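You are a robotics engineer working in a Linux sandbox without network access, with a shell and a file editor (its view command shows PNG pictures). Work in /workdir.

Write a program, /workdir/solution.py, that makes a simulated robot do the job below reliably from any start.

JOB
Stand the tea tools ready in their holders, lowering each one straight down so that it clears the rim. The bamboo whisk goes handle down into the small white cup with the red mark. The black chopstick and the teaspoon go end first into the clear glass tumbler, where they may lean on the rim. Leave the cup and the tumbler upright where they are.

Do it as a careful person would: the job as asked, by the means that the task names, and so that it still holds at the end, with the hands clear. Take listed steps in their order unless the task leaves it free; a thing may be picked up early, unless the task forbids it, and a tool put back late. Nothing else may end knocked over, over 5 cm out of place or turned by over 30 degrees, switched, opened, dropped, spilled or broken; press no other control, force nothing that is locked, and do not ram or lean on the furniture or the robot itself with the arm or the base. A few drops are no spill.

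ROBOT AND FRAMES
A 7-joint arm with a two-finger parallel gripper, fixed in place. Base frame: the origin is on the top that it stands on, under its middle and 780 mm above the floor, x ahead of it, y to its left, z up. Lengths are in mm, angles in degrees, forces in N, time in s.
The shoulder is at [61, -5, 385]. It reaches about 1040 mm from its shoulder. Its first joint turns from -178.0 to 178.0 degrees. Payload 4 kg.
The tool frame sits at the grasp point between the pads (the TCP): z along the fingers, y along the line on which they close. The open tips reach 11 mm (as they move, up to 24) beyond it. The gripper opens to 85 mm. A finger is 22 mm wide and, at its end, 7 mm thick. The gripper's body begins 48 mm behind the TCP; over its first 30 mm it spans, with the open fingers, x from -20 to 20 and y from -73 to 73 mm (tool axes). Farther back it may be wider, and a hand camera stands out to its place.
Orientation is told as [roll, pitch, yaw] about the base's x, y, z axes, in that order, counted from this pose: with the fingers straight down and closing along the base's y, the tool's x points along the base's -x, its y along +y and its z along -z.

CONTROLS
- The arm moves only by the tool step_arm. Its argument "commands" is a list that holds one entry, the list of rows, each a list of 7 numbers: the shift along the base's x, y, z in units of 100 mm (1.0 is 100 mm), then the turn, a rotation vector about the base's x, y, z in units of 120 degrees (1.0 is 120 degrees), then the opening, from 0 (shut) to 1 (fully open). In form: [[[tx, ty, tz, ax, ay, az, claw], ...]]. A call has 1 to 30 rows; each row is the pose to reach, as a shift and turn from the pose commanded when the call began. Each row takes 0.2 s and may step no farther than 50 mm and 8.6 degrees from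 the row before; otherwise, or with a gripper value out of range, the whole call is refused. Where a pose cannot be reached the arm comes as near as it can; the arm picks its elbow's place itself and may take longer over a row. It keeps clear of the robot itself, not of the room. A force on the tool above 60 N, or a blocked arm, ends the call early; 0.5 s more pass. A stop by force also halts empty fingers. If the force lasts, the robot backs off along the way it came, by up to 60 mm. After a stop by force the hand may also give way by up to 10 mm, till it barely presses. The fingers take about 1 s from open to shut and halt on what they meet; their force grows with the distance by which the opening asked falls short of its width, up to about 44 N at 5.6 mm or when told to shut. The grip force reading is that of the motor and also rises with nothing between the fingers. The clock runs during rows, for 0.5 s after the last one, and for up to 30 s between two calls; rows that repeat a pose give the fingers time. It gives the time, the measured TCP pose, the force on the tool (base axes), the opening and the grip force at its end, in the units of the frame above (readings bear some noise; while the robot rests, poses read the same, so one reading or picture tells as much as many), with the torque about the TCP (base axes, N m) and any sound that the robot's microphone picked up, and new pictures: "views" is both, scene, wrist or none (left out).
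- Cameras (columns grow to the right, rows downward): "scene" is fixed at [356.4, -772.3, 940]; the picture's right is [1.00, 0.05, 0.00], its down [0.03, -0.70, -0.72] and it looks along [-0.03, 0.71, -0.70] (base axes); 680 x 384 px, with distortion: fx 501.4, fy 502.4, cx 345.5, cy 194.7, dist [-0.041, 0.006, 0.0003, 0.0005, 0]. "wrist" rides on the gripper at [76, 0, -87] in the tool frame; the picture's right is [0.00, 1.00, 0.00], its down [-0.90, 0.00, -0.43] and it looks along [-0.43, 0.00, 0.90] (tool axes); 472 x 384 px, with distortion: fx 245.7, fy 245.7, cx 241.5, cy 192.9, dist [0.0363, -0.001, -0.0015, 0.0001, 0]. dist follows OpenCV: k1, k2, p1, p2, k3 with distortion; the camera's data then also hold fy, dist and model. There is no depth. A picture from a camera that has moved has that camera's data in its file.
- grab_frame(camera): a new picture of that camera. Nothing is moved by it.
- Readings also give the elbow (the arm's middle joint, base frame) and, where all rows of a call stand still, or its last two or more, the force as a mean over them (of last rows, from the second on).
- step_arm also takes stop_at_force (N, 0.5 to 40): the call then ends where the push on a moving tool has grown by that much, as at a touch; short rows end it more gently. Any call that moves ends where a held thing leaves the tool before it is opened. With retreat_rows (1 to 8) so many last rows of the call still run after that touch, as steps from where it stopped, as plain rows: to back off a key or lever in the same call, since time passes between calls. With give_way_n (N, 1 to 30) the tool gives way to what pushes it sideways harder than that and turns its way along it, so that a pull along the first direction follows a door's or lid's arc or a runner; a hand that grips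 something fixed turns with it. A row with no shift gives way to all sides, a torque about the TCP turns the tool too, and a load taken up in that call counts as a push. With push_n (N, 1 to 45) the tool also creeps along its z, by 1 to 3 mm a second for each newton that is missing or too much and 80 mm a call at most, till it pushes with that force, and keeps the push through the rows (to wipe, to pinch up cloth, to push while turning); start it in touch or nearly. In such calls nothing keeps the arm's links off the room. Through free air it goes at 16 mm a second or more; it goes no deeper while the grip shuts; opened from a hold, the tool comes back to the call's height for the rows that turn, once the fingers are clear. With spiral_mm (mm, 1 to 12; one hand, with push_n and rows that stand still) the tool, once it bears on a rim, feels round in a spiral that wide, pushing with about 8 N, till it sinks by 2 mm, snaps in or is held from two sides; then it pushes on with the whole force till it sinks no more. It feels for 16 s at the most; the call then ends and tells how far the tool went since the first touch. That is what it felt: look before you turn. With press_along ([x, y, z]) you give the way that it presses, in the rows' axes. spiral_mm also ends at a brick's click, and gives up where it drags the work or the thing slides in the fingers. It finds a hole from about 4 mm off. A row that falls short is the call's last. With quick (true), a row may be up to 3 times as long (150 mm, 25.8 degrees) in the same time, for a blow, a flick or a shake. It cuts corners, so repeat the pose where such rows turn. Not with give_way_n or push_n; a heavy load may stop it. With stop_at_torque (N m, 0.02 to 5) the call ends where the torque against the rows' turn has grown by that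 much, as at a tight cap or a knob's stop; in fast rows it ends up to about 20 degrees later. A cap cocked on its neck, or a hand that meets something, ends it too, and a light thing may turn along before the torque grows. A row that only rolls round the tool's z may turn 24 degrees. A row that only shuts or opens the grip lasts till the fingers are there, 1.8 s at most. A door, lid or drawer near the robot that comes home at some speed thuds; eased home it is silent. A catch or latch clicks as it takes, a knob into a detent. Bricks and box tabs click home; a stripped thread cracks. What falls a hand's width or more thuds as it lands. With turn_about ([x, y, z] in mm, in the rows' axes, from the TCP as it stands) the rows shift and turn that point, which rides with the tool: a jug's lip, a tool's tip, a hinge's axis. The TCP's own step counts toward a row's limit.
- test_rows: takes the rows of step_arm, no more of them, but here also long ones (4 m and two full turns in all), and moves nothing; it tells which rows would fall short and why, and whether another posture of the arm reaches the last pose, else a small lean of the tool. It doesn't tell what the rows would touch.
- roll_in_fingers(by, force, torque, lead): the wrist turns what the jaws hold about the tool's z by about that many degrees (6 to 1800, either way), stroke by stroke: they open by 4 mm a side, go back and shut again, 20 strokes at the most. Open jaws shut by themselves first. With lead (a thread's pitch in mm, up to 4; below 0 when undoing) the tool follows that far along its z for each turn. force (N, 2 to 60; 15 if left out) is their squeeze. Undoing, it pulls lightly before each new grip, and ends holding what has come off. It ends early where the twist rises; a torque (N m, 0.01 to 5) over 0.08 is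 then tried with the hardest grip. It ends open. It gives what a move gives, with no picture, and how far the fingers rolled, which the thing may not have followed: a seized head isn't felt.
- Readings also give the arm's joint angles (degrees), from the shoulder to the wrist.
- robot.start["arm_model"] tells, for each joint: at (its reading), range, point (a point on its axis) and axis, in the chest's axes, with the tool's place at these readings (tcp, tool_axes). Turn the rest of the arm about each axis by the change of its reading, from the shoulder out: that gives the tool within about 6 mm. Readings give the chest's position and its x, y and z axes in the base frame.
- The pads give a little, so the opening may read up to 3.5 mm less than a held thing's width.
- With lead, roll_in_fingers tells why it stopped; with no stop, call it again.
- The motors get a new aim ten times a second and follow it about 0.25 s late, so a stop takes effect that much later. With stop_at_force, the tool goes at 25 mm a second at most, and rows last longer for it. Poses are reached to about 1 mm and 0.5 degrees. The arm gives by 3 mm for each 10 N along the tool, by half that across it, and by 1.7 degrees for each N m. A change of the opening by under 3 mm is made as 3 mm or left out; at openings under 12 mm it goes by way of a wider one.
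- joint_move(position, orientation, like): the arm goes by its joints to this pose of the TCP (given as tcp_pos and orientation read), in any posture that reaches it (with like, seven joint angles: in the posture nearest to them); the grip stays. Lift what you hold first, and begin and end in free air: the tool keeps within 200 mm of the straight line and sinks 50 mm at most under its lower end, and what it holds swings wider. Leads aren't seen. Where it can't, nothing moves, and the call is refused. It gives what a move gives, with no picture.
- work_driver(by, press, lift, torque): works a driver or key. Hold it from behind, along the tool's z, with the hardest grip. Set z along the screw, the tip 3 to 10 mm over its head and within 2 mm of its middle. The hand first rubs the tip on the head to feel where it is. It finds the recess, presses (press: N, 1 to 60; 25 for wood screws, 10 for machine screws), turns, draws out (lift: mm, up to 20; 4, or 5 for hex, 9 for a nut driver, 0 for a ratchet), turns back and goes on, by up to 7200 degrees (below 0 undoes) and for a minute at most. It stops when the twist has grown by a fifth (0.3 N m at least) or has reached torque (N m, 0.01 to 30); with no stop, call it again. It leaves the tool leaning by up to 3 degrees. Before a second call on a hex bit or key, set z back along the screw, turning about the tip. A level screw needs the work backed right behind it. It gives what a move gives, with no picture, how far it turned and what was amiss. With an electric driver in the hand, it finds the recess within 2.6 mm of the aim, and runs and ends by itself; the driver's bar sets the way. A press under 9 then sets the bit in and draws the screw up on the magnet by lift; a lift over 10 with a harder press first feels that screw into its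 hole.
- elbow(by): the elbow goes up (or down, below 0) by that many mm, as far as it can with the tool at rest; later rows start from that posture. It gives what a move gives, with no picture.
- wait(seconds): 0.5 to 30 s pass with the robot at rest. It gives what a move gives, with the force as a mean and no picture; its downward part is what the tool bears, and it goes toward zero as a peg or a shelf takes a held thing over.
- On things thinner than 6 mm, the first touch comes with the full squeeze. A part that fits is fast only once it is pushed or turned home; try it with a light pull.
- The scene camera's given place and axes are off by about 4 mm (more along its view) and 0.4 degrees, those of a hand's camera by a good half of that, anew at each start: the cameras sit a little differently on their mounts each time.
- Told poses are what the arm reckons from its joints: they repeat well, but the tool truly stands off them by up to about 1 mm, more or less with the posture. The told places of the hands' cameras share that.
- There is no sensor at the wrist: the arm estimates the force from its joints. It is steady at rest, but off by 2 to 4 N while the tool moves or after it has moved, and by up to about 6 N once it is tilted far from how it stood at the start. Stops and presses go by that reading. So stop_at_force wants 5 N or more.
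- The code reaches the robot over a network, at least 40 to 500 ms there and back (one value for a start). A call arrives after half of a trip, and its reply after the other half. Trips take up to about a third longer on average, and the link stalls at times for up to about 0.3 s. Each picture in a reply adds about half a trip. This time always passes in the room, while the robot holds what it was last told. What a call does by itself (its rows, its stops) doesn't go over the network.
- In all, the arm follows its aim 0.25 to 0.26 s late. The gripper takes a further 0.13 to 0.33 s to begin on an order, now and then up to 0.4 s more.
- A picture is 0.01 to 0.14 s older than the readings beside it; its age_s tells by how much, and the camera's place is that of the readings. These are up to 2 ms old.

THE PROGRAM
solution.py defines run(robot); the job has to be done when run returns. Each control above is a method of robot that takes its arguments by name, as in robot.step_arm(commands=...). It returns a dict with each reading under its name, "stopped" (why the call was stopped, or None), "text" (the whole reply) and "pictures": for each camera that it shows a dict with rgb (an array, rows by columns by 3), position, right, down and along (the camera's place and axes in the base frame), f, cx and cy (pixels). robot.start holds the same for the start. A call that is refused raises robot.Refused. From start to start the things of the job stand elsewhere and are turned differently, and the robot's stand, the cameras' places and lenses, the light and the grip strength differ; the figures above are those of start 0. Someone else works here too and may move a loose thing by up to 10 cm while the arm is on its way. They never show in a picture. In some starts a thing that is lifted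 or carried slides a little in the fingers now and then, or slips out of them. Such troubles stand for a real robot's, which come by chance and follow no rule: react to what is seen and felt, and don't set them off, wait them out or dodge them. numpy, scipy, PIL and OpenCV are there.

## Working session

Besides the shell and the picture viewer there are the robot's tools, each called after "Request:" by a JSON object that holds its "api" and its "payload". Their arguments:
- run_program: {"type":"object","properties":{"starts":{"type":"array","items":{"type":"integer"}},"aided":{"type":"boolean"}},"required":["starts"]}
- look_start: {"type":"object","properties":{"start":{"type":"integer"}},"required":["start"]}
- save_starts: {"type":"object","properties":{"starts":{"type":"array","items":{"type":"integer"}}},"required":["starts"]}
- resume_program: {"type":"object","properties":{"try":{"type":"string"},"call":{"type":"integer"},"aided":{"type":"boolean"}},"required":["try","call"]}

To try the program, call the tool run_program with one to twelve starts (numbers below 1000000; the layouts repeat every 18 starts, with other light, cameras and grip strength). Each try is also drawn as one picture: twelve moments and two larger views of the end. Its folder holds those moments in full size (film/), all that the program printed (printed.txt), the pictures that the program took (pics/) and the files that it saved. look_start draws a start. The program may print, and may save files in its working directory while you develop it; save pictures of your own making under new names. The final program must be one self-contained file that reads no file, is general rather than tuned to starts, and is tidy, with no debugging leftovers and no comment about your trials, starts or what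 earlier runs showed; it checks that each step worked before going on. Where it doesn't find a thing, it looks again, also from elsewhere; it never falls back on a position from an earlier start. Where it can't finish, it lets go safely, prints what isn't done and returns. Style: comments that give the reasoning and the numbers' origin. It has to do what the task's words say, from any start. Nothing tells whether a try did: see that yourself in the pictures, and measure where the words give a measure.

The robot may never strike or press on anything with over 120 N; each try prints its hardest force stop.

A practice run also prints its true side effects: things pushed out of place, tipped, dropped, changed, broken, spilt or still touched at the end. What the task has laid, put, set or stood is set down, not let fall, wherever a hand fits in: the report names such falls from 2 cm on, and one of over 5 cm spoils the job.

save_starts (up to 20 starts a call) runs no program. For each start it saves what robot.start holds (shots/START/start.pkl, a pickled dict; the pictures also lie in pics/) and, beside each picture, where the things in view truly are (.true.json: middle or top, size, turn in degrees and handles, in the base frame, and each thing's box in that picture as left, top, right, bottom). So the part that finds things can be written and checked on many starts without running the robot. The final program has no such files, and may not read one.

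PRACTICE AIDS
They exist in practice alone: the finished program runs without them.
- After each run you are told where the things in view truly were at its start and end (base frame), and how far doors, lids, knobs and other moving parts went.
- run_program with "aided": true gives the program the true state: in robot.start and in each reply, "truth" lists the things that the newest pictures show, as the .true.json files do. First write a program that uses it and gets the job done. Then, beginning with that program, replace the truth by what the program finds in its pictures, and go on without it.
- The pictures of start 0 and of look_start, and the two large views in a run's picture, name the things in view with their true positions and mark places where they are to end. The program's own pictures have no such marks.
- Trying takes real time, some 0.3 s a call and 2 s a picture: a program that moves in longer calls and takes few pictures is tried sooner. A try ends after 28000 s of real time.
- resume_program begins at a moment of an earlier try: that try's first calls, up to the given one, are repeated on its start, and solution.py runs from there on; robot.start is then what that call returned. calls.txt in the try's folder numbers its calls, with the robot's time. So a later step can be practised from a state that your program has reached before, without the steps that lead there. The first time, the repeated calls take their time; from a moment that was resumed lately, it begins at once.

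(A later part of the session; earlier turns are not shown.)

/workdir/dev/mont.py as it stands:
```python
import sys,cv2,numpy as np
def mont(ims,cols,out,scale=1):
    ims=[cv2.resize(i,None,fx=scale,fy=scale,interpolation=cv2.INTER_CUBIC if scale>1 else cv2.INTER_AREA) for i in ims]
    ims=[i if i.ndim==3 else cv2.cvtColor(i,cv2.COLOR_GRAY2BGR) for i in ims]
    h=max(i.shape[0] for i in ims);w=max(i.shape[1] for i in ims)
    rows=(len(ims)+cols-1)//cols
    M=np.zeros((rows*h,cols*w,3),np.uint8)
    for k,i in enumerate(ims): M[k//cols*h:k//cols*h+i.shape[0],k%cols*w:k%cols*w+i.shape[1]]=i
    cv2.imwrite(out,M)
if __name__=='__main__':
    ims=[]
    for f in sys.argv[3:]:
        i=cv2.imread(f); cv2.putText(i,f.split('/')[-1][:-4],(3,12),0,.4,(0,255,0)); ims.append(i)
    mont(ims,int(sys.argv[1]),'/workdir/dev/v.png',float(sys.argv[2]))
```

```bash
cd /workdir && cat src/c_arm.py
```

```text
# ---------------------------------------------------------------- the arm

OPEN = 85.0
CLEAR_Z = 225.0  # a little over the tallest thing, the cup stack
WRIST = 310.0  # from the TCP back to the wrist's middle, by the arm model


class Setback(Exception):
    """A step did not work out; the caller looks again and makes a new attempt."""


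def finger_reach(width):
    """How far the tips stand beyond the TCP: they swing on links of 57, from 11 (open) to 24."""
    return min(24.0, np.sqrt(57.2 ** 2 - (width / 2 - 5) ** 2) - 32)


@cache
def hand_balls(width):
    """The hand at this opening, measured in side views of it."""
    pad, tip = width / 2, finger_reach(width)
    knuckle = (9, min(54 + 0.17 * width, 60), -64 - 0.3 * width)
    return rods(
        *[((x, pad + 3, tip - 3), (x, pad + 3, tip - 34), 4) for x in (-8, 8)],  # pads
        ((0, pad + 6, tip - 10), (0, pad + 6, tip - 42), 7),  # their backs
        *[((x, pad + 24, tip - 51), (x, *knuckle[1:]), 8) for x in (-9, 9)],  # outer links
        *[((x, pad + 6, tip - 46), (x, 13, -77), 8) for x in (-12, 12)],  # inner links
        ((0, 8, -68), (0, 22, -88), 20),  # palm
        *[((x, 0, -115), (x, y, -115), 12) for x, y in ((-20, 20), (0, 28), (20, 20))],  # the body's edge
        ((0, 0, -142), (0, 0, -260), 41),  # body
        ((0, 0, -285), (0, 0, -WRIST - 25), 50),  # wrist
        ((-43, 0, -97), (-43, 0, -112), 17),  # plug
        ((82, 0, -102), (82, 0, -102), 20),  # hand camera
        ((45, 0, -122), (62, 0, -113), 8),  # its strut
        *[((x, 10, -156), (x, 32, -156), 17) for x in (48, 66)])  # the arm's own camera housing


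def lowest(pose):
    """The height of the hand's lowest point, whatever its opening."""
    balls = np.vstack([hand_balls(0), hand_balls(OPEN)])
    return (carried(balls, pose)[..., 2] - balls[:, 3]).min(-1)


def overhead(pose):
    """The pose over this one at which the hand can travel over all things."""
    return raised(pose, np.maximum(CLEAR_Z - lowest(pose), 0))


class Kinematics:
    """Foretells the joint angles along ways: the arm moves its joints as little as it can."""

    def __init__(self, start):
        self.model = {key: np.array(value, float) for key, value in start["arm_model"].items()}
        self.chest = np.array(start["chest position"]), np.array(start["chest axes"]).T
        self.shoulder = self.forward(self.model["at"][None])[2][0, 1]

    def forward(self, joints):
        """For rows of joint angles: the TCP, the tool's axes, and each joint's point and axis."""
        model, shift = self.model, self.chest[0]
        turn = np.tile(self.chest[1], (len(joints), 1, 1))
        points, spins = [], []
        for point, axis, angles in zip(model["point"], model["axis"], (joints - model["at"]).T):
            points.append(turn @ point + shift)
            spins.append(turn @ axis)
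            turn = turn @ Rotation.from_rotvec(np.outer(angles, axis), degrees=True).as_matrix()
            shift = points[-1] - turn @ point
        return turn @ model["tcp"] + shift, turn @ model["tool_axes"].T, np.stack(points, 1), np.stack(spins, 1)

    def follow(self, joints, ways):
        """The joints at each way's end, and the least room to a joint's end along it."""
        joints, room = np.tile(joints, (len(ways), 1)), np.full(len(ways), np.inf)
        low, high = self.model["range"].T
        for poses in np.moveaxis(subdivide(ways, 60, 20), 1, 0):
            aim = axes(poses)
            for _ in range(2):
                tcp, tool, points, spins = self.forward(joints)
                effect = np.concatenate([np.cross(spins, tcp[:, None] - points) / 1000, spins], 2)
                error = np.c_[(poses[:, :3] - tcp) / 1000, np.radians(turn_between(tool, aim))]
                step = effect @ np.linalg.solve(effect.swapaxes(1, 2) @ effect + 1e-6 * np.eye(6), error[..., None])
                joints += np.degrees(step[..., 0])
            # A straight elbow is where the reach ends, so it counts as an end 10 degrees early.
            room = np.c_[room, joints - low, high - joints, joints[:, 3] - 12].min(1)
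            # No good either: a step that does not settle, or an elbow that comes down to the things.
            room[(abs(step).max((1, 2)) > 0.14) | (points[:, 3, 2] < CLEAR_Z + 125)] = -1
        return joints, room


class Arm:
    """Moves the hand through poses, and keeps track of the pose last commanded."""

    def __init__(self, robot):
        self.robot = robot
        self.kinematics = Kinematics(robot.start)
        self.reading = robot.start
        self.width = min(self.reading["opening"], OPEN)
        # With the last joint at zero, the camera's side of the hand faces away from the shoulder.
        self.adopt_reading(self.outward(self.measured[0]) + self.joints[6])

    @property
    def joints(self):
        return np.array(self.reading["joint angles"], float)

    @property
    def measured(self):
        """The TCP and the tool's axes as last read."""
        turn = Rotation.from_euler("xyz", self.reading["orientation"], degrees=True)
        return np.array(self.reading["tcp_pos"]), turn.as_matrix() * [-1, 1, -1]

    def outward(self, point):
        return bearing(point[..., :3] - self.kinematics.shoulder)

    def windings(self, poses):
        """(index, whole turns to add) for each way to wind the wrist to one of these poses.

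        The last joint turns 175 either way, and the elbow adds a little to that.
        """
        turns = 360 * np.arange(-2, 3)
        index, which = np.nonzero(abs((poses[:, 3] - self.outward(poses))[:, None] + turns) < 195)
        return index, np.outer(turns[which], [0, 0, 0, 1, 0, 0])

    def adopt_reading(self, about):
        """After a stop, rows count from where the arm stands; about is a heading near to it."""
        tcp, tool = self.measured
        heading, lean, tilt = Rotation.from_matrix(tool * [1, -1, -1]).as_euler("ZXY", degrees=True)
        self.pose = np.r_[tcp, about + wrap(heading - about), -tilt, lean]

    def rows(self, poses):
        shift, turn = poses[:, :3] - self.pose[:3], turn_between(axes(self.pose), axes(poses))
        return [np.c_[shift / 100, turn / 120, np.full(len(poses), self.width / OPEN)].tolist()]

    def move(self, *poses, speed=200.0, feel=None):
        """Go through the poses at this speed (mm/s). With feel (N), tell whether a touch ended it."""
        steps = subdivide(way(self.pose, *poses), speed * 0.2, min(8.0, speed / 15))
        options = {"stop_at_force": feel} if feel else {}
        # 20 rows of 8 degrees stay under the half turn at which a rotation vector wraps.
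        for part in np.split(steps, range(20, len(steps), 20)):
            rows = self.rows(part)
            if not feel and "would fall short" in self.robot.test_rows(commands=rows):
                raise Setback("the way is out of reach")
            self.reading = self.robot.step_arm(commands=rows, **options)
            tcp, tool = self.measured
            astray = norm(tcp - part[-1, :3]) > 5 or norm(turn_between(tool, axes(part[-1]))) > 3
            if self.reading["stopped"] or astray or "out of reach" in self.reading["text"]:
                self.adopt_reading(part[len(part) // 2, 3])
                if feel and "force" in str(self.reading["stopped"]):
                    return True
                raise Setback(f"the move ended early ({self.reading['stopped'] or 'out of reach'})")
            self.pose = part[-1]
        return False

    def grip(self, width):
        """Ask for this opening, and return the one that is reached."""
        if width != self.width:
            self.width = width
            self.reading = self.robot.step_arm(commands=self.rows(way(*[self.pose] * 3)))
        return self.reading["opening"]

    def crossings(self, goals):
        """Ways up and over the things to above the goals, with their last joints and their room.

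        Where the straight way strains a joint, the hand does its turning at half reach instead.
        """
        start, goals, shoulder = overhead(self.pose), overhead(goals), self.kinematics.shoulder
        options = []
        for pull in (0, 1):
            inner = [shifted(pose, pull * (shoulder + 480 * level(self.outward(pose)) - pose[..., :3]) * [1, 1, 0])
                     for pose in (start, goals)]
            ways = way(self.pose, start, *inner, goals)
            options.append((ways, *self.kinematics.follow(self.joints, ways)))
        better = (options[0][2] < 8) & (options[1][2] > options[0][2])
        for straight, pulled in zip(*options):
            straight[better] = pulled[better]
        return options[0]

    def travel(self, goal):
        ways, _, _ = self.crossings(goal[None])
        self.move(*ways[0, 1:])

    def raise_elbow(self):
        """The elbow drifts sideways as the hand turns; on top it leaves the joints most room."""
        if abs(self.joints[2]) > 15:
            self.reading = self.robot.elbow(by=300)
```

```bash
cd /workdir && cat src/d_plan.py
```

```text
# ---------------------------------------------------------------- planning

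LEAST_GAP, GOOD_GAP = 3.0, 20.0  # things are placed to about 3, so a smaller gap may be none
LEAST_ROOM, GOOD_ROOM = 2.0, 15.0  # degrees left to a joint's end


def penalty(value, least, good):
    """Nothing from good on, 10 at least, and ruled out below that."""
    return np.where(value < least, np.inf, 10 * (np.maximum(good - value, 0) / (good - least)) ** 2)


def gaps(balls, ways, things):
    """For each way, the least gap between the things and balls that ride along it."""
    centres = carried(balls, ways).reshape(-1, 3)
    distance = np.full(len(centres), float(FAR))
    x, y, z = centres.T.astype(np.float32, order="C")
    for thing in things:
        ends, wide = thing.at([0, thing.length]), FAR + max(radius for _, radius in OUTLINES[thing.name])
        low, high = ends.min(0) - wide, ends.max(0) + [wide, wide, FAR]
        near = np.flatnonzero((x > low[0]) & (x < high[0]) & (y > low[1]) & (y < high[1]) & (z < high[2]))
        distance[near] = np.minimum(distance[near], thing.distance(centres[near]))
    return (distance.reshape(*ways.shape[:-1], -1) - balls[:, 3]).min((-1, -2))


def column(poses, height):
    """The ways straight up from the poses."""
    return raised(poses[..., None, :], np.linspace(0, height, int(height / 25) + 2))


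@dataclass(frozen=True)
class Grasp:
    """How a tool sits in the hand.

    A held tool has a pose like the hand's, with its foot in the place of the TCP and the way from
    its top to its foot in the place of the fingers: tilt 0 is upright, 90 is lying foot ahead.
    """

    thing: Thing
    along: float  # from the foot to where the hand's axis crosses the tool's
    depth: float  # how far beyond the TCP that crossing is
    bend: float  # the hand's tilt less the tool's
    skew: float = 0.0  # the hand's lean less the tool's

    @property
    def width(self):
        return 2 * self.thing.radius(self.along)

    @property
    def spread(self):
        """The opening for coming and going: it leaves 8 a side, twice what the camera may be off."""
        return 2 * round(self.width / 2) + 16

    @cached_property
    def balls(self):
        along = np.arange(2, self.thing.length, 7)
        radii = self.thing.radius(along)
        thick = np.minimum(radii, 5 if self.thing.name == "teaspoon" else along + 4)  # a spoon is flat
        return rods(*[((0, 0, -s), (0, r - t, -s), t) for s, r, t in zip(along, radii, thick)])

    def hand(self, pose):
        hand = pose + [0, 0, 0, 0, self.bend, self.skew]
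        return shifted(hand, -self.along * axes(pose)[..., 2] - self.depth * axes(hand)[..., 2])

    def placed(self, pose):
        thing = replace(self.thing, foot=pose[:3], axis=-axes(pose)[:, 2])
        return thing.other_way() if thing.flipped else thing

    def leaving(self, pose):
        """The hand's way out from a tool at this pose: off a stick sideways, and then up."""
        hand = self.hand(pose)
        back = shifted(hand, -axes(hand)[..., 2] * (0 if self.thing.name == "whisk" else 40))
        return way(hand, back, overhead(back))


def resting_pose(thing, heading, lean=0.0):
    """A tool's pose where it rests, seen by a hand of about this heading."""
    if abs(thing.axis[2]) < 0.9:
        heading += wrap(2 * (bearing(thing.axis) - heading)) / 2
    return np.r_[thing.foot, heading, np.degrees(np.arctan2(-thing.axis @ level(heading), thing.axis[2])), lean]


def stick_grasps(thing):
    """(cost, grasp, the tool's pose) for the chopstick or the spoon.

    The hand has to swing by a right angle, so it takes the tool tilted 30 degrees one way and
    ends 60 the other way. It takes it well up from the foot, to stay over the tumbler's rim, and
    with the lowest corner of the pads on the counter. Either end may go first. The camera sees
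    best from the foot's side, and a lean, which lifts one pad, is only for tight spots.
    """
    best, least, leans = (160, 112, (0, -7, 7)) if thing.name == "chopstick" else (104, 68, (0, -8, 8, -15, 15))
    for tool, extra in ((thing, 0), (thing.other_way(), 0 if thing.name == "chopstick" else 6)):
        for along, tilt, side in itertools.product(range(least, tool.length - 18, 12), range(0, 60, 10), (1, -1)):
            if max(tool.radius(along + np.array([-13, 13]))) > 6 or along > best + 24:
                continue  # the spoon's bowl gives no hold, and an end gives the weight too long a lever
            angle = np.radians(tilt)
            depth = finger_reach(0) - (RESTING[thing.name] - 1 - 11 * np.sin(angle)) / np.cos(angle)
            grasp = Grasp(tool, along, depth, side * (tilt - 90))
            cost = extra + ((along - best) / 25) ** 2 + ((tilt - 25) / 18) ** 2 + 3 * (side < 0)
            for lean in leans:
                yield cost + abs(lean) / 4, grasp, resting_pose(tool, bearing(-side * tool.axis), lean)


def whisk_grasps(whisk):
    """(cost, grasp, the tool's pose) for the whisk.

    The handle has to go into the cup, so the whisk is held by its crown, where that is widest and
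    round enough to be taken aslant. One that stands on its crown is taken by the handle instead,
    to be laid down first.
    """
    crown = max(OUTLINES["whisk"], key=lambda point: point[1])[0]
    if whisk.axis[2] > 0.9:
        for tilt, lean in itertools.product(range(-30, 50, 10), (0, -9, 9, -17, 17)):
            grasp = Grasp(whisk, crown, 5.0, tilt, lean)
            for heading in range(0, 360, 20):
                yield (tilt / 25) ** 2 + (lean / 8) ** 2, grasp, resting_pose(whisk, heading)
    elif whisk.axis[2] < -0.9:
        tool = whisk.other_way()
        for tilt, heading in itertools.product((-45, -55, -65, -75), range(0, 360, 15)):
            yield ((tilt + 55) / 15) ** 2, Grasp(tool, 80.0, 12.0, tilt), resting_pose(tool, heading)
    else:
        for side, tilt in itertools.product((1, -1), range(0, 60, 10)):
            pose = resting_pose(whisk, bearing(-side * whisk.axis))
            yield ((tilt - 35) / 20) ** 2 + (side < 0), Grasp(whisk, crown, 6.0, side * tilt - pose[4]), pose


@dataclass(frozen=True, eq=False)
class Plan:
    """The tool's poses: it is carried along route, sinks to down, leans to final and is let go."""

    cost: float
    grasp: Grasp
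    route: np.ndarray
    down: np.ndarray
    final: np.ndarray


class Planner:
    """Chooses a grasp, a way and a place that the arm reaches and that keep off all else."""

    def __init__(self, arm, scene, tool, holder):
        self.arm, self.scene, self.tool, self.holder = arm, scene, tool, holder
        self.others = [thing for thing in scene.things() if thing.name not in (tool.name, holder.name)]
        self.things = [*self.others, holder]
        self.places = cache(self.places)

    def hand_cost(self, ways, width):
        """The cost of the hand's nearness to things along the ways, and of its first pose's reach."""
        first, balls = ways[..., 0, :], hand_balls(width)
        body = balls[balls[:, 2] < -25]
        gap = np.minimum(gaps(balls, ways, self.things), (carried(body, first)[..., 2] - body[:, 3]).min(-1))
        wrist = first[..., :3] - WRIST * axes(first)[..., 2]
        # The room beyond the work is not mapped, so the wrist should not swing out into it.
        spare = np.maximum(norm(first[..., :2]), 620) + 60 - norm(wrist[..., :2])
        # The two long links, 420 and 315, put the wrist 250 to 730 from the shoulder.
        reach = 240 - abs(norm(wrist - self.arm.kinematics.shoulder) - 490)
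        return penalty(gap, LEAST_GAP, GOOD_GAP) + penalty(spare, 0, 50) + penalty(reach, 0, 10)

    def winding_cost(self, hands):
        return ((hands[..., 3] - self.arm.outward(hands)) / 150) ** 2

    def picks(self):
        """(cost, grasp, the tool's pose) for each grasp that the hand can come down to."""
        options = (whisk_grasps if self.tool.name == "whisk" else stick_grasps)(self.tool)
        for grasp, group in itertools.groupby(options, lambda option: option[1]):
            costs, _, starts = map(np.array, zip(*group))
            hands = grasp.hand(starts)
            costs = costs + self.hand_cost(column(hands, 180), grasp.spread)
            for i, turns in zip(*self.arm.windings(hands)):
                if np.isfinite(costs[i]):
                    yield costs[i] + self.winding_cost(hands[i] + turns), grasp, starts[i] + turns

    def in_cup(self):
        return np.zeros(24), np.array([(*self.holder.at(FLOORS["cup"]), h, 0, 0) for h in range(0, 360, 15)])

    def in_tumbler(self, grasp):
        """For each heading, the spots where the tool sinks farthest from the wall and what is in it."""
        floor = self.holder.at(FLOORS["tumbler"])
        shifts = [(0, 0), *itertools.product((9, 17), range(0, 360, 45))]
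        downs = np.array([[(*floor + out * level(h + turn), h, 0, 0) for out, turn in shifts]
                          for h in range(0, 360, 15)])
        sinking = raised(downs[..., None, :], np.arange(20, 100, 12))
        costs = (penalty(gaps(grasp.balls, sinking, [self.holder]), 4, 18)
                 + penalty(gaps(grasp.balls, sinking, self.others), -4, 10))
        rows, best = np.arange(len(downs))[:, None], np.argsort(costs, 1, kind="stable")[:, :2]
        return costs[rows, best].ravel(), downs[rows, best].reshape(-1, 6)

    def on_counter(self, grasp):
        """Free spots for a whisk that has to be gripped anew: lying if it is held by the handle."""
        downs = []
        for spot, heading in itertools.product(self.scene.free_spots(self.things, self.tool.middle), range(0, 360, 30)):
            whisk = lying_whisk(spot, heading).other_way() if grasp.thing.flipped else Thing("whisk", spot, UP)
            downs.append(resting_pose(whisk, heading))
        downs = np.array(downs)
        return 8 + penalty(gaps(grasp.balls, downs[:, None], self.things), 10, 60), downs

    def places(self, grasp):
        """The costs and the tool's poses of the places that leave the hand room."""
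        if self.tool.name != "whisk":
            costs, downs = self.in_tumbler(grasp)
        elif grasp.thing.flipped:
            costs, downs = self.on_counter(grasp)
        elif self.tool.axis[2] > 0.9:
            costs, downs = self.in_cup()
        else:
            costs, downs = map(np.concatenate, zip(self.in_cup(), self.on_counter(grasp)))
        hands = grasp.hand(downs)
        costs = costs + self.hand_cost(column(hands, 100), grasp.spread)
        index, turns = self.arm.windings(hands)
        return costs[index] + self.winding_cost(hands[index] + turns), downs[index] + turns

    def route(self, grasp, start, down, joints):
        """(cost, the tool's poses, the joints at down): low and over the counter, in case it slips."""
        above = raised(down, self.holder.length + 12 - FLOORS[self.holder.name])
        extra, swerve = np.array(list(itertools.product((0, 20, 55, 100, 165), range(-180, 181, 60)))).T
        first, last = raised(start, above[2] - start[2] + extra), raised(above, extra)
        middle = shifted((first + last) / 2, np.outer(swerve, level(bearing(down - start) + 90)))
        across = subdivide(way(first, middle, last), 25, 12)
        centres = carried(np.array([[0, 0, -self.tool.length / 2]]), across)[..., 0, :]
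        routes = way(start, first, *np.moveaxis(across, 1, 0), above)
        joints, room = self.arm.kinematics.follow(joints, grasp.hand(subdivide(way(
            start, start, first, middle, last, down), 60, 20)))
        gap = np.minimum(gaps(grasp.balls, across, self.things) + 8,
                         gaps(hand_balls(grasp.spread), grasp.hand(across), self.things))
        costs = (extra / 30 + abs(swerve) / 90 + 10 * np.mean(~self.scene.on_counter(centres), 1)
                 + penalty(gap, LEAST_GAP + 8, GOOD_GAP) + penalty(room, LEAST_ROOM, GOOD_ROOM))
        best = costs.argmin()
        return costs[best], routes[best], joints[best]

    def leanings(self, grasp, down):
        """(cost, the tool's pose) for ways to lean it in the tumbler, so that it does not topple there.

        A tool comes to rest with its foot at the wall and its stem on the rim across from it. The
        hand takes it most of that way and stops short of both, so as not to push the light glass.
        The chopstick is best turned toward or from the arm and away from the spoon: the hand has to
        come from the side with the spoon, and then the spoon's flat faces it.
        """
        holder, floor = self.holder, FLOORS["tumbler"]
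        yield 6.0, down
        foot_room = holder.radius(floor) - WALL - grasp.thing.radius(15) - 6
        rim_room = holder.radius(holder.length) - WALL - 6
        for toward, share in itertools.product(range(0, 360, 30), (1, 0.5, 0)):
            foot = down[:3] + share * (holder.at(floor) - foot_room * level(toward) - down[:3])
            axis = unit(holder.at(holder.length) + rim_room * level(toward) - foot)
            angles = -np.arcsin(axis @ level(down[3])), np.arctan2(-axis @ level(down[3] + 90), axis[2])
            cost = 1 - share
            if self.tool.name == "chopstick":
                spoon = next((thing for thing in self.others if thing.name == "teaspoon"), holder)
                cost += 3 * (1 - share) + 3 * (level(toward) @ level(self.arm.outward(foot) + 90)) ** 2
                cost += penalty(norm((foot + 200 * axis - spoon.middle)[:2]), 0, 160)
            yield cost, np.r_[foot, down[3], np.degrees(angles)]

    def release(self, grasp, down, joints):
        """(cost, the tool's pose) for letting go, with a clear way out."""
        options = self.leanings(grasp, down) if self.holder.name == "tumbler" else [(0.0, down)]
        costs, finals = map(np.array, zip(*options))
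        leaning, out = subdivide(way(down, finals), 8, 8), grasp.leaving(finals)
        hands = np.concatenate([grasp.hand(leaning), subdivide(out, 25, 20)], 1)
        _, room = self.arm.kinematics.follow(joints, np.concatenate([hands[:, :1], out], 1))
        costs = (costs + penalty(gaps(hand_balls(grasp.spread), hands, self.things), LEAST_GAP, GOOD_GAP) / 2
                 + penalty(gaps(grasp.balls, leaning, self.others), -4, 4) + penalty(room, LEAST_ROOM, GOOD_ROOM))
        return costs.min(), finals[costs.argmin()]

    def delivery(self, cost, grasp, start, joints):
        """Plans for the two most promising places, for a tool that is held at start."""
        costs, downs = self.places(grasp)
        costs, downs = costs[np.isfinite(costs)], downs[np.isfinite(costs)]
        height = self.holder.length
        ways = subdivide(way(start, start, raised(start, height), raised(downs, height), downs), 60, 20)
        _, room = self.arm.kinematics.follow(joints, grasp.hand(ways))
        costs = costs + abs(downs[:, 3] - start[3]) / 120
        for i in np.argsort(costs + penalty(room, -1, GOOD_ROOM) * 3)[:2]:
            route_cost, route, there = self.route(grasp, start, downs[i], joints)
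            if np.isfinite(route_cost):
                release_cost, final = self.release(grasp, downs[i], there)
                yield Plan(cost + costs[i] + route_cost + release_cost, grasp, route, downs[i], final)

    def plan(self):
        """The best plan for the whole move. Grasps are worked out in the order of their promise."""
        picks = [(cost + self.places(grasp)[0].min(), cost, grasp, start) for cost, grasp, start in self.picks()]
        picks = sorted((pick for pick in picks if np.isfinite(pick[0])), key=lambda pick: pick[0])[:300]
        best, tried = Plan(np.inf, *[None] * 4), Counter()
        if picks:
            hands = np.array([grasp.hand(start) for _, _, grasp, start in picks])
            ways = np.concatenate([self.arm.crossings(hands)[0], hands[:, None]], 1)
            joints, room = self.arm.kinematics.follow(self.arm.joints, ways)
            strain = penalty(room, LEAST_ROOM, GOOD_ROOM)
            promise = strain + [pick[0] for pick in picks]
            for i in np.argsort(promise):
                if promise[i] >= best.cost - 3 or tried.total() >= (6 if best.grasp else 40):
                    break
                _, cost, grasp, start = picks[i]
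                kind = grasp.thing.flipped, grasp.bend, grasp.skew, start[3] // 180
                if tried[kind] < (1 if best.grasp else 2):
                    tried[kind] += 1
                    plans = self.delivery(cost + strain[i], grasp, start, joints[i])
                    best = min([best, *plans], key=lambda plan: plan.cost)
        if not best.grasp:
            raise Setback("there is no clear way to take it to its place")
        return best
```

```bash
cd /workdir && cat src/e_see.py src/g_look.py
```

```text
# ---------------------------------------------------------------- pictures

def blur(image, sigma):
    return cv2.GaussianBlur(np.float32(image), (0, 0), sigma)


def ramp(value, low, high):
    return np.clip((value - low) / (high - low), 0, 1)


class View:
    """A picture, which tells what it shows at any point in space."""

    def __init__(self, picture, fingers=()):
        self.picture = picture
        self.eye = np.array(picture["position"], float)
        self.axes = np.array([picture[key] for key in ("right", "down", "along")], float).T
        self.rgb = np.float32(picture["rgb"])
        self.open = np.ones(self.rgb.shape[:2], np.float32)
        for *centre, radius in fingers:
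            depth = (centre - self.eye) @ self.axes[:, 2]
            if depth > 15:
                size = int(picture["f"] * (radius + 3) / depth)
                cv2.circle(self.open, self.pixels(np.array(centre)).astype(int).tolist(), size, 0, -1)

    def pixels(self, points):
        x, y, z = np.moveaxis(np.float32(points - self.eye) @ np.float32(self.axes), -1, 0)
        x, y = (np.clip(side / np.maximum(z, 1), -1.5, 1.5) for side in (x, y))
        k1, k2, p1, p2, k3 = map(float, self.picture["dist"])
        r2 = x * x + y * y
        scale = 1 + r2 * (k1 + r2 * (k2 + r2 * k3)) + 2 * (p1 * y + p2 * x)
        return np.stack([(x * scale + p2 * r2) * self.picture["f"] + self.picture["cx"],
                         (y * scale + p1 * r2) * self.picture["fy"] + self.picture["cy"]], -1, dtype=np.float32)

    def sample(self, image, points):
        """The image at the points, and how well they are seen: not under a finger, and not too far."""
        pixels = self.pixels(points)
        seen = cv2.remap(self.open, pixels, None, cv2.INTER_LINEAR)
        pixel_size = norm(points - self.eye) / self.picture["f"]
        values = cv2.remap(image, pixels, None, cv2.INTER_LINEAR, borderMode=cv2.BORDER_REPLICATE)
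        return values, seen * ramp(pixel_size, 2.9, 1.5)

    @cached_property
    def hue(self):
        """Green against red, which shadows leave alone: about 0 on wood, 0.3 on bamboo, 0.6 on grey."""
        red, green, blue = np.moveaxis(np.log(blur(self.rgb, 0.8) + 6), -1, 0)
        wood = (red - blue > 0.8) & (red - green > 0.3) & (self.rgb[..., 0] > 90)
        return green - red - (np.median((green - red)[wood]) if wood.mean() > 0.02 else -0.55)

    @cached_property
    def cues(self):
        """Maps from 0 to 1 of what is: narrow and dark, narrow and not wood, bamboo, finely hatched."""
        size = int(42 * self.picture["f"] / max(self.eye[2], 100)) | 1  # wider than the spoon's bowl
        window = np.ones((size, size), np.uint8)
        light = np.log(self.rgb[..., :2].mean(-1) + 15)
        dark = cv2.morphologyEx(np.log(blur(self.rgb[..., 0], 0.7) + 10), cv2.MORPH_BLACKHAT, window)
        foreign = self.hue - cv2.morphologyEx(blur(self.hue, 2), cv2.MORPH_OPEN, window)
        grain = blur(abs(light - cv2.medianBlur(light, 5)), 0.8)
        noise = np.median(grain[self.open > 0])
        return np.float32(np.dstack([
            ramp(dark, 0.1, 0.9), ramp(foreign, 0.08, 0.35),
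            ramp(self.hue, 0, 0.22) * ramp(self.hue, 0.55, 0.4),
            blur(ramp(grain, 1.5 * noise, 3 * noise + 0.02), 1)]))


def counter_grid(centre, span, step):
    """Points on the counter, up to span from the centre in x (rows) and y (columns)."""
    x, y = np.mgrid[-span:span + 1:step, -span:span + 1:step]
    return np.dstack([x + centre[0], y + centre[1], 0 * x])


def averaged(samples):
    """The mean of (values, weights) over views. It is pulled toward 0 where they see little."""
    total, weight = 0, 0.25
    for values, seen in samples:
        total, weight = total + values * seen, weight + seen
    return total / weight


# ---------------------------------------------------------------- finding round things

def rim_scores(views, name, grid):
    """For each grid point, the share of a rim about it that the views show as an edge.

    The views are laid on the plane at the rim's height, where they agree on the rim alone. An
    edge's direction is kept as a complex number of twice its angle, so that its sign is left out.
    """
    (height, radius), step = OUTLINES[name][-1], grid[1, 0, 0] - grid[0, 0, 0]
    field, weight = 0, 0
    for view in views:
        rgb, seen = view.sample(blur(view.rgb, 0.4 * step), grid + height * UP)
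        dx, dy = np.gradient(blur(np.log(rgb + 25), 0.6), axis=(0, 1))
        edges = ((dx + 1j * dy) ** 2).sum(-1)
        field = field + seen * edges / (blur(abs(edges), 1.5) + (0.03 * step) ** 2)
        weight = weight + seen
    offsets = counter_grid((0, 0), step * int(1.2 * radius / step), step) @ [1, 1j, 0]
    ring = np.exp(-((abs(offsets) - radius + 1) / (1 + radius / 40)) ** 2)
    turned = ring * np.exp(2j * np.angle(offsets))
    real, imaginary, weight = (cv2.filter2D(np.float32(image), -1, kernel / ring.sum(), borderType=cv2.BORDER_CONSTANT)
                               for image, kernel in ((field.real, turned.real), (field.imag, turned.imag), (weight, ring)))
    return (real + imaginary) / (weight + 0.4)


# ---------------------------------------------------------------- finding the tools

# How much each of a view's cues tells of a tool's (foot part, top part), and where the parts meet.
LOOKS = {
    "whisk": ((0, 0, 1, 0), (0, 0, 0.6, 0.6), 54),
    "chopstick": ((0.75, 0.25, 0, 0), (0.75, 0.25, 0, 0), 115),
    "teaspoon": ((0.5, 0.5, 0, 0), (0.5, 0.5, 0, 0), 46),
}


@cache
def skin(name):
    """Points on a tool and their normals, with z along its axis from the foot."""
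    outline = np.array(OUTLINES[name], float)
    length = outline[-1, 0]
    along = np.linspace(0, length, 14)
    radius, slope = np.interp(along, *outline.T), np.subtract(*np.interp([along + 2, along - 2], *outline.T)) / 4
    radius[[0, -1]] *= 0.7  # the first and last rings lie on the end faces
    slope[[0, -1]] = 99, -99
    outward = level(np.arange(0, 360, 30) + 15 * np.arange(14)[:, None])
    points = outward * radius[:, None, None] + along[:, None, None] * UP
    return points.reshape(-1, 3), unit(outward - slope[:, None, None] * UP).reshape(-1, 3)


def core_scores(views, name, feet, directions):
    """A quick test of many places for a tool: do its cues show all along its axis?"""
    *weights, split = LOOKS[name]
    along = OUTLINES[name][-1][0] * np.linspace(0.05, 0.95, 12)
    points = feet[:, None] + along[:, None] * directions[:, None]
    weights = np.array(weights)[(along > split).astype(int)]
    samples = (view.sample(view.cues, points) for view in views)
    return averaged(((cues * weights).sum(-1), seen) for cues, seen in samples).mean(1)


def outline_scores(views, name, feet, directions, margin=2.5):
    """How much more the tool's cues show just inside its outline than outside, in both its parts."""
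    *weights, split = LOOKS[name]
    points, normals = skin(name)
    parts = np.eye(2)[(points[:, 2] > split).astype(int)]
    inward = np.minimum(margin, norm(points[:, :2]) * 0.8 + margin * abs(normals[:, 2]))[:, None]
    side = unit(np.cross(directions, [0.6, 0.5, 0.62]))
    frames = np.stack([side, np.cross(directions, side), directions], 1)
    inner, outer = (feet[:, None] + probes @ frames for probes in (points - inward * normals, points + margin * normals))
    total, weight = 0, 0.25
    for view in views:
        (inside, seen), (outside, seen_too) = view.sample(view.cues, inner), view.sample(view.cues, outer)
        # The outline is where the skin is seen edge on. An end face is so all over, and counts less.
        edge_on = np.exp(-(np.einsum("...i,...i", unit(inner - view.eye), normals @ frames) / 0.25) ** 2)
        edge_on *= 1 - 0.75 * normals[:, 2] ** 2
        edge_on *= seen * seen_too / (edge_on @ parts @ parts.T + 0.1)
        total = total + (np.einsum("...i,...i", inside - outside, parts @ weights) * edge_on) @ parts
        weight = weight + edge_on @ parts
    scores = total / weight
    return (scores.mean(1) + scores.min(1)) / 2


def refined(views, tool, free):
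    """(score, tool) at the best fit nearby. Unless it is free, it only slides and turns on the level."""
    random = np.random.default_rng(0)
    for size in 4 * 0.75 ** np.arange(9):
        shifts, turns = random.normal(0, size, (2, 40, 3)) * (np.arange(40) > 0)[:, None]
        if not free:
            shifts, turns = shifts * (1 - UP), turns * UP
        directions = Rotation.from_rotvec(turns * 2 / tool.length).apply(tool.axis)
        feet = tool.middle + shifts - directions * tool.length / 2
        scores = outline_scores(views, tool.name, feet, directions)
        best = np.argsort(-scores)[:3]
        tool = Thing(tool.name, feet[best].mean(0), unit(directions[best].mean(0)))
    return scores.max(), tool


def resting_ways(name):
    """The ways for a tool to rest on the counter with its middle over the origin, in groups."""
    if name == "whisk":
        return [[Thing(name, 0 * UP, UP)], [Thing(name, 108 * UP, -UP)],
                [lying_whisk(0 * UP, heading) for heading in range(0, 360, 15)]]
    half = OUTLINES[name][-1][0] / 2
    return [[Thing(name, RESTING[name] * UP - half * level(heading), level(heading))
             for heading in np.arange(0, 360, 250 / half)]]


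def places_on_counter(views, name, grid):
    """Groups of (feet, directions) to try: each way to rest, about the points that show the tool's cues."""
    weights = np.mean(LOOKS[name][:2], 0)
    for group in resting_ways(name):
        samples = (view.sample(view.cues, grid + group[0].middle) for view in views)
        signs = averaged((cues @ weights, seen) for cues, seen in samples)
        # A crest either way keeps a line's whole length, but only the middle of a blot.
        signs *= (signs == ndimage.maximum_filter(signs, (1, 5))) | (signs == ndimage.maximum_filter(signs, (5, 1)))
        spots = grid.reshape(-1, 3)[np.argsort(-signs, axis=None)[:500]]
        feet, directions = np.array([(tool.foot, tool.axis) for tool in group]).swapaxes(0, 1)
        yield (spots[:, None] + feet).reshape(-1, 3), np.tile(directions, (len(spots), 1))


def best_fits(views, name, feet, directions, free):
    """(score, tool) for the best few of these places that lie apart, each fitted closely."""
    parts = np.array_split(np.arange(len(feet)), len(feet) // 20000 + 1)  # OpenCV's limit on rows
    keep = np.argsort(-np.concatenate([core_scores(views, name, feet[i], directions[i]) for i in parts]))[:500]
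    feet, directions = feet[keep], directions[keep]
    scores = outline_scores(views, name, feet, directions, margin=4)
    for _ in range(3):
        best = scores.argmax()
        yield refined(views, Thing(name, feet[best], directions[best]), free)
        scores[(norm(feet - feet[best]) < 25) & (directions @ directions[best] > 0.9)] = -np.inf


# ---------------------------------------------------------------- where to look from

CAMERA = np.array([76.0, 0.0, -87.0])  # the hand camera's place in the hand's axes


def viewpoints(arm, blockers, target, eyes):
    """Poses to look at the target from, best first: in the open, and away from earlier eyes."""
    around, out, turn, tilt = np.array(list(itertools.product(
        range(0, 360, 30), (110, 190), range(-80, 81, 40), (0, 25)))).T
    eye = target * [1, 1, 0] + out[:, None] * level(around) + 350 * UP
    poses = np.c_[eye, arm.outward(eye) + turn, tilt, 0 * tilt]
    poses = shifted(poses, -axes(poses) @ CAMERA)
    # The picture's middle, above the fingers, lies from 0 to 32 degrees back and 22 aside.
    ahead, aside, depth = np.einsum("nij,ni->jn", axes(poses), target - eye)
    framed = (ahead < 0.02 * depth) & (ahead > -0.62 * depth) & (abs(aside) < 0.4 * depth)
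    poses, eye, out = poses[framed], eye[framed], out[framed]
    sights = np.linspace(target, eye, 30)
    clear = np.min([np.full(len(eye), FAR)] + [thing.distance(sights).min(0) for thing in blockers], 0)
    apart = np.min([np.full(len(eye), 180)] + [norm(eye - earlier) for earlier in eyes], 0)
    costs = (penalty(clear, 0, 45) + penalty(apart, 0, 180) + out / 40 + abs(poses - arm.pose)[:, 3:].sum(1) / 100
             + penalty(arm.crossings(poses)[2], LEAST_ROOM, GOOD_ROOM))
    return poses[np.argsort(costs)[:np.isfinite(costs).sum()]]
```

```bash
cd /workdir && cat dev/common.py dev/load.py dev/ringtest.py dev/stub.py dev/aided_run.py
```

```text
import sys,time,glob,os; sys.path.insert(0,'/workdir/dev')
from load import *
from mont import mont
exec(''.join(open(f).read() for f in sorted(glob.glob('/workdir/src/[a-h]_*.py'))))
NAMES={'bamboo whisk':'whisk','teaspoon':'teaspoon','chopstick':'chopstick','small cup':'cup','sake cup':'cup','tumbler':'tumbler','plastic cup':'cup stack','steel mixing bowl':'mixing bowl','tea bowl':'tea bowl','small dish':'dish'}
def view_of(r,cam='wrist'):
    R=Rotation.from_euler('xyz',r['orientation'],degrees=True).as_matrix()*[-1,1,-1]
    b=hand_balls(round(r['opening'])); b=b[b[:,2]>-80]
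    return View(pic(r,cam),np.c_[r['tcp_pos']+b[:,:3]@R.T,b[:,3]] if cam=='wrist' else ())
def groups(L):
    out=[]
    for r in L[1:]:
        if 'wrist' not in r['pictures']: continue
        if out and out[-1][0]==r['tag'] and (r['tag']=='survey' or len(out[-1][1])<3): out[-1][1].append(r)
        else: out.append((r['tag'],[r]))
    return out
def truth(r,name):
    for t in r['truth']:
        if NAMES.get(t['name'])==name and ('centre' in t or name in('cup','tumbler')): return t
def fixed(L):
    d={}
    for r in L:
        for n in('cup','tumbler','cup stack','mixing bowl'):
            t=truth(r,n) if 'truth' in r else None
            if t and n not in d: d[n]=[np.r_[t.get('centre',t.get('top'))[:2],0]]; yaw=t['yaw'] if n=='cup stack' else locals().get('yaw')
    R=Rotation.from_euler('z',yaw+135,degrees=True); k=d['cup stack'][0]
    for n,l in (('mixing bowl',[(578,-266)]),('dish',[(633,-33),(698,-96)]),('tea bowl',[(685,69),(787,-3)])): d[n]=[k+R.apply([x-574,y-175,0]) for x,y in l]
    return d
def runs(*ns): return [f"{int(os.path.basename(d)[:3])}_{d.split('start')[1]}" for n in ns for d in sorted(glob.glob(f'/workdir/runs/{n:03d}_*'))]
import pickle,glob,cv2,sys,os,numpy as np
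def rundir(run):
    run=str(run)
    if '_' in run:
        a,b=run.split('_'); return f'/workdir/runs/{int(a):03d}_start{b}'
    return glob.glob(f'/workdir/runs/{int(run):03d}_*')[0]
def load(run):
    d=rundir(run)
    L=pickle.load(open(d+'/log.pkl','rb'))
    for cam in('wrist','scene'):
        fs=sorted(glob.glob(f'{d}/pics/*_{cam}.png'),key=lambda f:int(os.path.basename(f).split('_')[0]))
        es=[r for r in L if cam in r['pictures']]
        assert len(fs)>=len(es),(d,len(fs),len(es))
        for r,f in zip(es,fs[len(fs)-len(es):]): r['pictures'][cam]['file']=f
    for i,r in enumerate(L): r['i']=i
    return L
def pic(r,cam=None):
    cam=cam or list(r['pictures'])[0]
    p=dict(r['pictures'][cam]); p['rgb']=cv2.imread(p['file'])[:,:,::-1].copy(); return p
if __name__=='__main__':
    from mont import mont
    ims=[]
    for a in sys.argv[3:]:
        run,idx=a.split(':'); L=load(run)
        for i in idx.split(','):
            for r in ([L[int(i)]] if i.isdigit() else [r for r in L if r['pictures'] and r['tag'].startswith(i.replace('_',' '))]):
                im=pic(r)['rgb'][:,:,::-1].copy(); cv2.putText(im,f"{run}:{r['i']} {r['tag']}",(3,12),0,.4,(0,255,0)); ims.append(im if im.shape[1]<500 else cv2.resize(im,None,fx=472/680,fy=472/680))
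    mont(ims,int(sys.argv[1]),'/workdir/dev/v.png',float(sys.argv[2]))
from common import *
for run in runs(5,7,9):
    L=load(run); F=fixed(L); V=[view_of(r) for r in groups(L)[0][1]]
    grid=counter_grid((480,0),540,2); t=time.time(); s=run+' '
    for n in('mixing bowl','cup stack','tea bowl','dish','tumbler','cup'):
        S=rim_scores(V,n,grid); tr=[]
        for p in F[n]:
            m=norm(grid-p)<20; i=np.unravel_index(np.where(m,S,-9).argmax(),S.shape); tr.append(f'{S[i]*100:.0f}/{norm(grid[i]-p):.0f}'); S[m]=0
        for k in F:
            for p in F[k]:
                if OUTLINES[k][-1][1]>=OUTLINES[n][-1][1]: S[norm(grid-p)<OUTLINES[k][-1][1]+10]=0
        s+=f"{n[-5:]} {','.join(tr)} ({S.max()*100:.0f}) | "
    print(s,round(time.time()-t,1))
import pickle, time
NAMES={'bamboo whisk':'whisk','teaspoon':'teaspoon','chopstick':'chopstick','small cup':'cup','sake cup':'cup','tumbler':'tumbler','plastic cup':'cup stack','steel mixing bowl':'mixing bowl','tea bowl':'tea bowl','small dish':'dish'}
def from_truth(t):
    n=NAMES.get(t['name'])
    if not n: return None
    c=np.array(t.get('centre',t.get('top')),float)
    if n in('chopstick','teaspoon'):
        ax=-level(t['yaw']); L=OUTLINES[n][-1][0]
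        return Thing(n,np.r_[(c-ax*L/2)[:2],RESTING[n]],ax)
    if n=='whisk' and t['tilt']>150: return Thing(n,np.r_[c[:2],108],-UP)
    if n=='whisk' and t['tilt']>50: return None
    return Thing(n,np.r_[c[:2],0],UP)
class Logger:
    def __init__(s,robot): s.robot=robot; s.start=robot.start; s.Refused=robot.Refused; s.log=[dict(robot.start,call='start',tag='start')]; s.tag=''; s.state=robot.start
    def __getattr__(s,name):
        def f(**kw):
            r=getattr(s.robot,name)(**kw)
            if 'tcp_pos' in r: s.state=r
            e={k:v for k,v in s.state.items() if k not in('pictures','truth')}; e.update(r); e.update(call=name,tag=s.tag,kw=kw)
            e['pictures']={c:{k:v for k,v in p.items() if k!='rgb'} for c,p in r.get('pictures',{}).items()}
            s.log.append(e)
            return r
        return f
    def save(s):
        s.log[0]['pictures']={c:{k:v for k,v in p.items() if k!='rgb'} for c,p in s.start['pictures'].items()}
        pickle.dump(s.log,open('log.pkl','wb'))
class Scene:
    def __init__(s): s.known={}
    def take(s,r):
        for t in r.get('truth',[]):
            th=from_truth(t)
            if th is None: continue
            if th.name in('chopstick','teaspoon','whisk') and t['foot_top_z'][0]>8: continue
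            key=th.name if th.name not in('dish','tea bowl') else (th.name,round(th.foot[0]/20),round(th.foot[1]/20))
            s.known[key]=th
    def things(s): return list(s.known.values())
    def on_counter(s,p):
        b=s.known['mixing bowl'].foot; k=s.known['cup stack'].foot
        n=level(bearing(k-b)+44.5)
        return (p-k)@n<30
    def free_spots(s,things,near):
        g=np.array([(near[0]+x,near[1]+y,0) for x in range(-200,201,20) for y in range(-200,201,20)],float)
        g=g[s.on_counter(g+70*level(bearing(s.known['cup stack'].foot-s.known['mixing bowl'].foot)+44.5))]
        d=np.min([t.distance(g+z*UP) for t in things for z in(10,50,90)],0)
        return g[np.argsort(-d+np.linalg.norm(g-near,axis=1)/10)[:3]]
def run(robot):
    robot=Logger(robot)
    try: job(robot)
    finally: robot.save()
def job(robot):
    arm=Arm(robot); sc=Scene(); sc.take(robot.start)
    notes=open('notes.txt','w')
    def shot(tag,cams=('wrist',),name=None,g=None,pose=None):
        robot.tag=tag
        for c in cams: r=robot.grab_frame(camera=c); sc.take(r)
        note(tag,name,r,g,pose)
    def note(tag,name,r=None,g=None,pose=None):
        a=arm.reading; r=r or a
        t=[{k:v for k,v in t.items() if k in('centre','yaw','tilt')} for t in r['truth'] if NAMES.get(t['name'])==name and name]
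        err=np.round(t[0]['centre']-g.placed(pose).middle) if g and t else ''
        print(len(robot.log)-1,tag,a['time'],np.round(arm.pose).astype(int).tolist(),'Fz',a['contact_force'][2],'w',a['opening'],a['gripper_force'],(a['stopped'] or '')[:45],*[list(x.values()) for x in t],err,file=notes,flush=True)
    sign=np.sign(arm.joints[6])
    arm.move(raised(arm.pose,330-arm.pose[2]))
    for az in sign*np.arange(60,-61,-20)+sign*5:
        arm.move(np.r_[(arm.kinematics.shoulder+500*level(az))[:2],330,az+90*sign,0,0]); shot('survey')
        arm.raise_elbow()
    def look(thing,tag,name):
        eyes=[]; p=thing.middle
        for _ in range(3):
            for pose in viewpoints(arm,[t for t in sc.things() if t.distance(p)>30 and t is not thing],p,eyes)[:5]:
                try: arm.travel(pose)
                except Setback as e: print('view',e); continue
                shot(tag,name=name); eyes.append(pose[:3]+axes(pose)@CAMERA); break
        arm.raise_elbow()
    if 'cup stack' in sc.known: look(sc.known['cup stack'],'look stack',None)
    for name,holder in (('whisk','cup'),('chopstick','tumbler'),('teaspoon','tumbler')):
      if name!='teaspoon': look(sc.known[holder],'look '+holder,None)
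      for attempt in range(4):
        try:
            look(sc.known[name],'look '+name,name)
            if name=='whisk' and any(t['name']=='bamboo whisk' and 50<t['tilt']<150 for t in robot.log[-1]['truth']): print('lying'); break
            tool=sc.known[name]
            p=Planner(arm,sc,tool,sc.known[holder]).plan(); g=p.grasp; start=p.route[0]
            print(name,'plan',g.thing.flipped,g.along,g.bend,g.skew,round(p.cost,1),file=notes)
            hand=g.hand(start)
            arm.travel(hand); arm.grip(g.spread); arm.move(raised(hand,100)); shot('hover '+name,name=name)
            if norm(sc.known[name].foot-tool.foot)>3: raise Setback('moved')
            arm.move(raised(hand,45),speed=100); shot('close '+name,name=name)
            if norm(sc.known[name].foot-tool.foot)>3 or any(NAMES.get(t['name'])==name and 50<t['tilt']<150 for t in robot.log[-1]['truth']): raise Setback('moved')
            if name=='whisk':
                arm.move(hand,speed=25,feel=8); note('down',name)
                arm.grip(g.width-5)
            else:
                arm.move(raised(hand,8),speed=25,feel=8)
                touched=arm.move(raised(hand,-4),speed=4,feel=5); note(f'touch {touched} {arm.pose[2]-hand[2]:.1f}',name)
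                arm.move(raised(arm.pose,1),speed=10)
                arm.grip(0)
            shot('gripped '+name,name=name,g=g,pose=start)
            arm.move(g.hand(raised(start,30)),speed=60); shot('lifted '+name,('wrist','scene'),name,g,raised(start,30))
            arm.move(*g.hand(p.route[1:]),speed=120); shot('above '+name,('wrist','scene'),name,g,p.route[-1])
            arm.move(g.hand(raised(p.down,8)),speed=25,feel=6); note('low',name,None,g,raised(p.down,8))
            arm.move(g.hand(raised(p.down,1)),speed=5,feel=5); note('down',name,None,g,raised(p.down,1))
            arm.move(*g.hand(subdivide(raised(way(p.down,p.final),2),10,4)),speed=60); note('leaned',name,None,g,raised(p.final,2))
            arm.grip(g.spread); note('open',name,None,g,p.final)
            arm.move(*g.leaving(p.final)[1:],speed=100); arm.grip(OPEN); note('left',name,None,g,p.final)
            sc.known[name]=g.placed(p.final)
            if name=='whisk' and norm(p.down[:2]-sc.known['cup'].foot[:2])>20: continue
            look(sc.known[holder],'check '+name,name)
            break
        except Setback as e:
            print(name,str(e)[:70]); note('setback '+str(e)[:20],name)
            shot('setback',('wrist','scene'),name)
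            arm.grip(max(arm.width,30)); arm.move(overhead(arm.pose)); arm.grip(OPEN)
```

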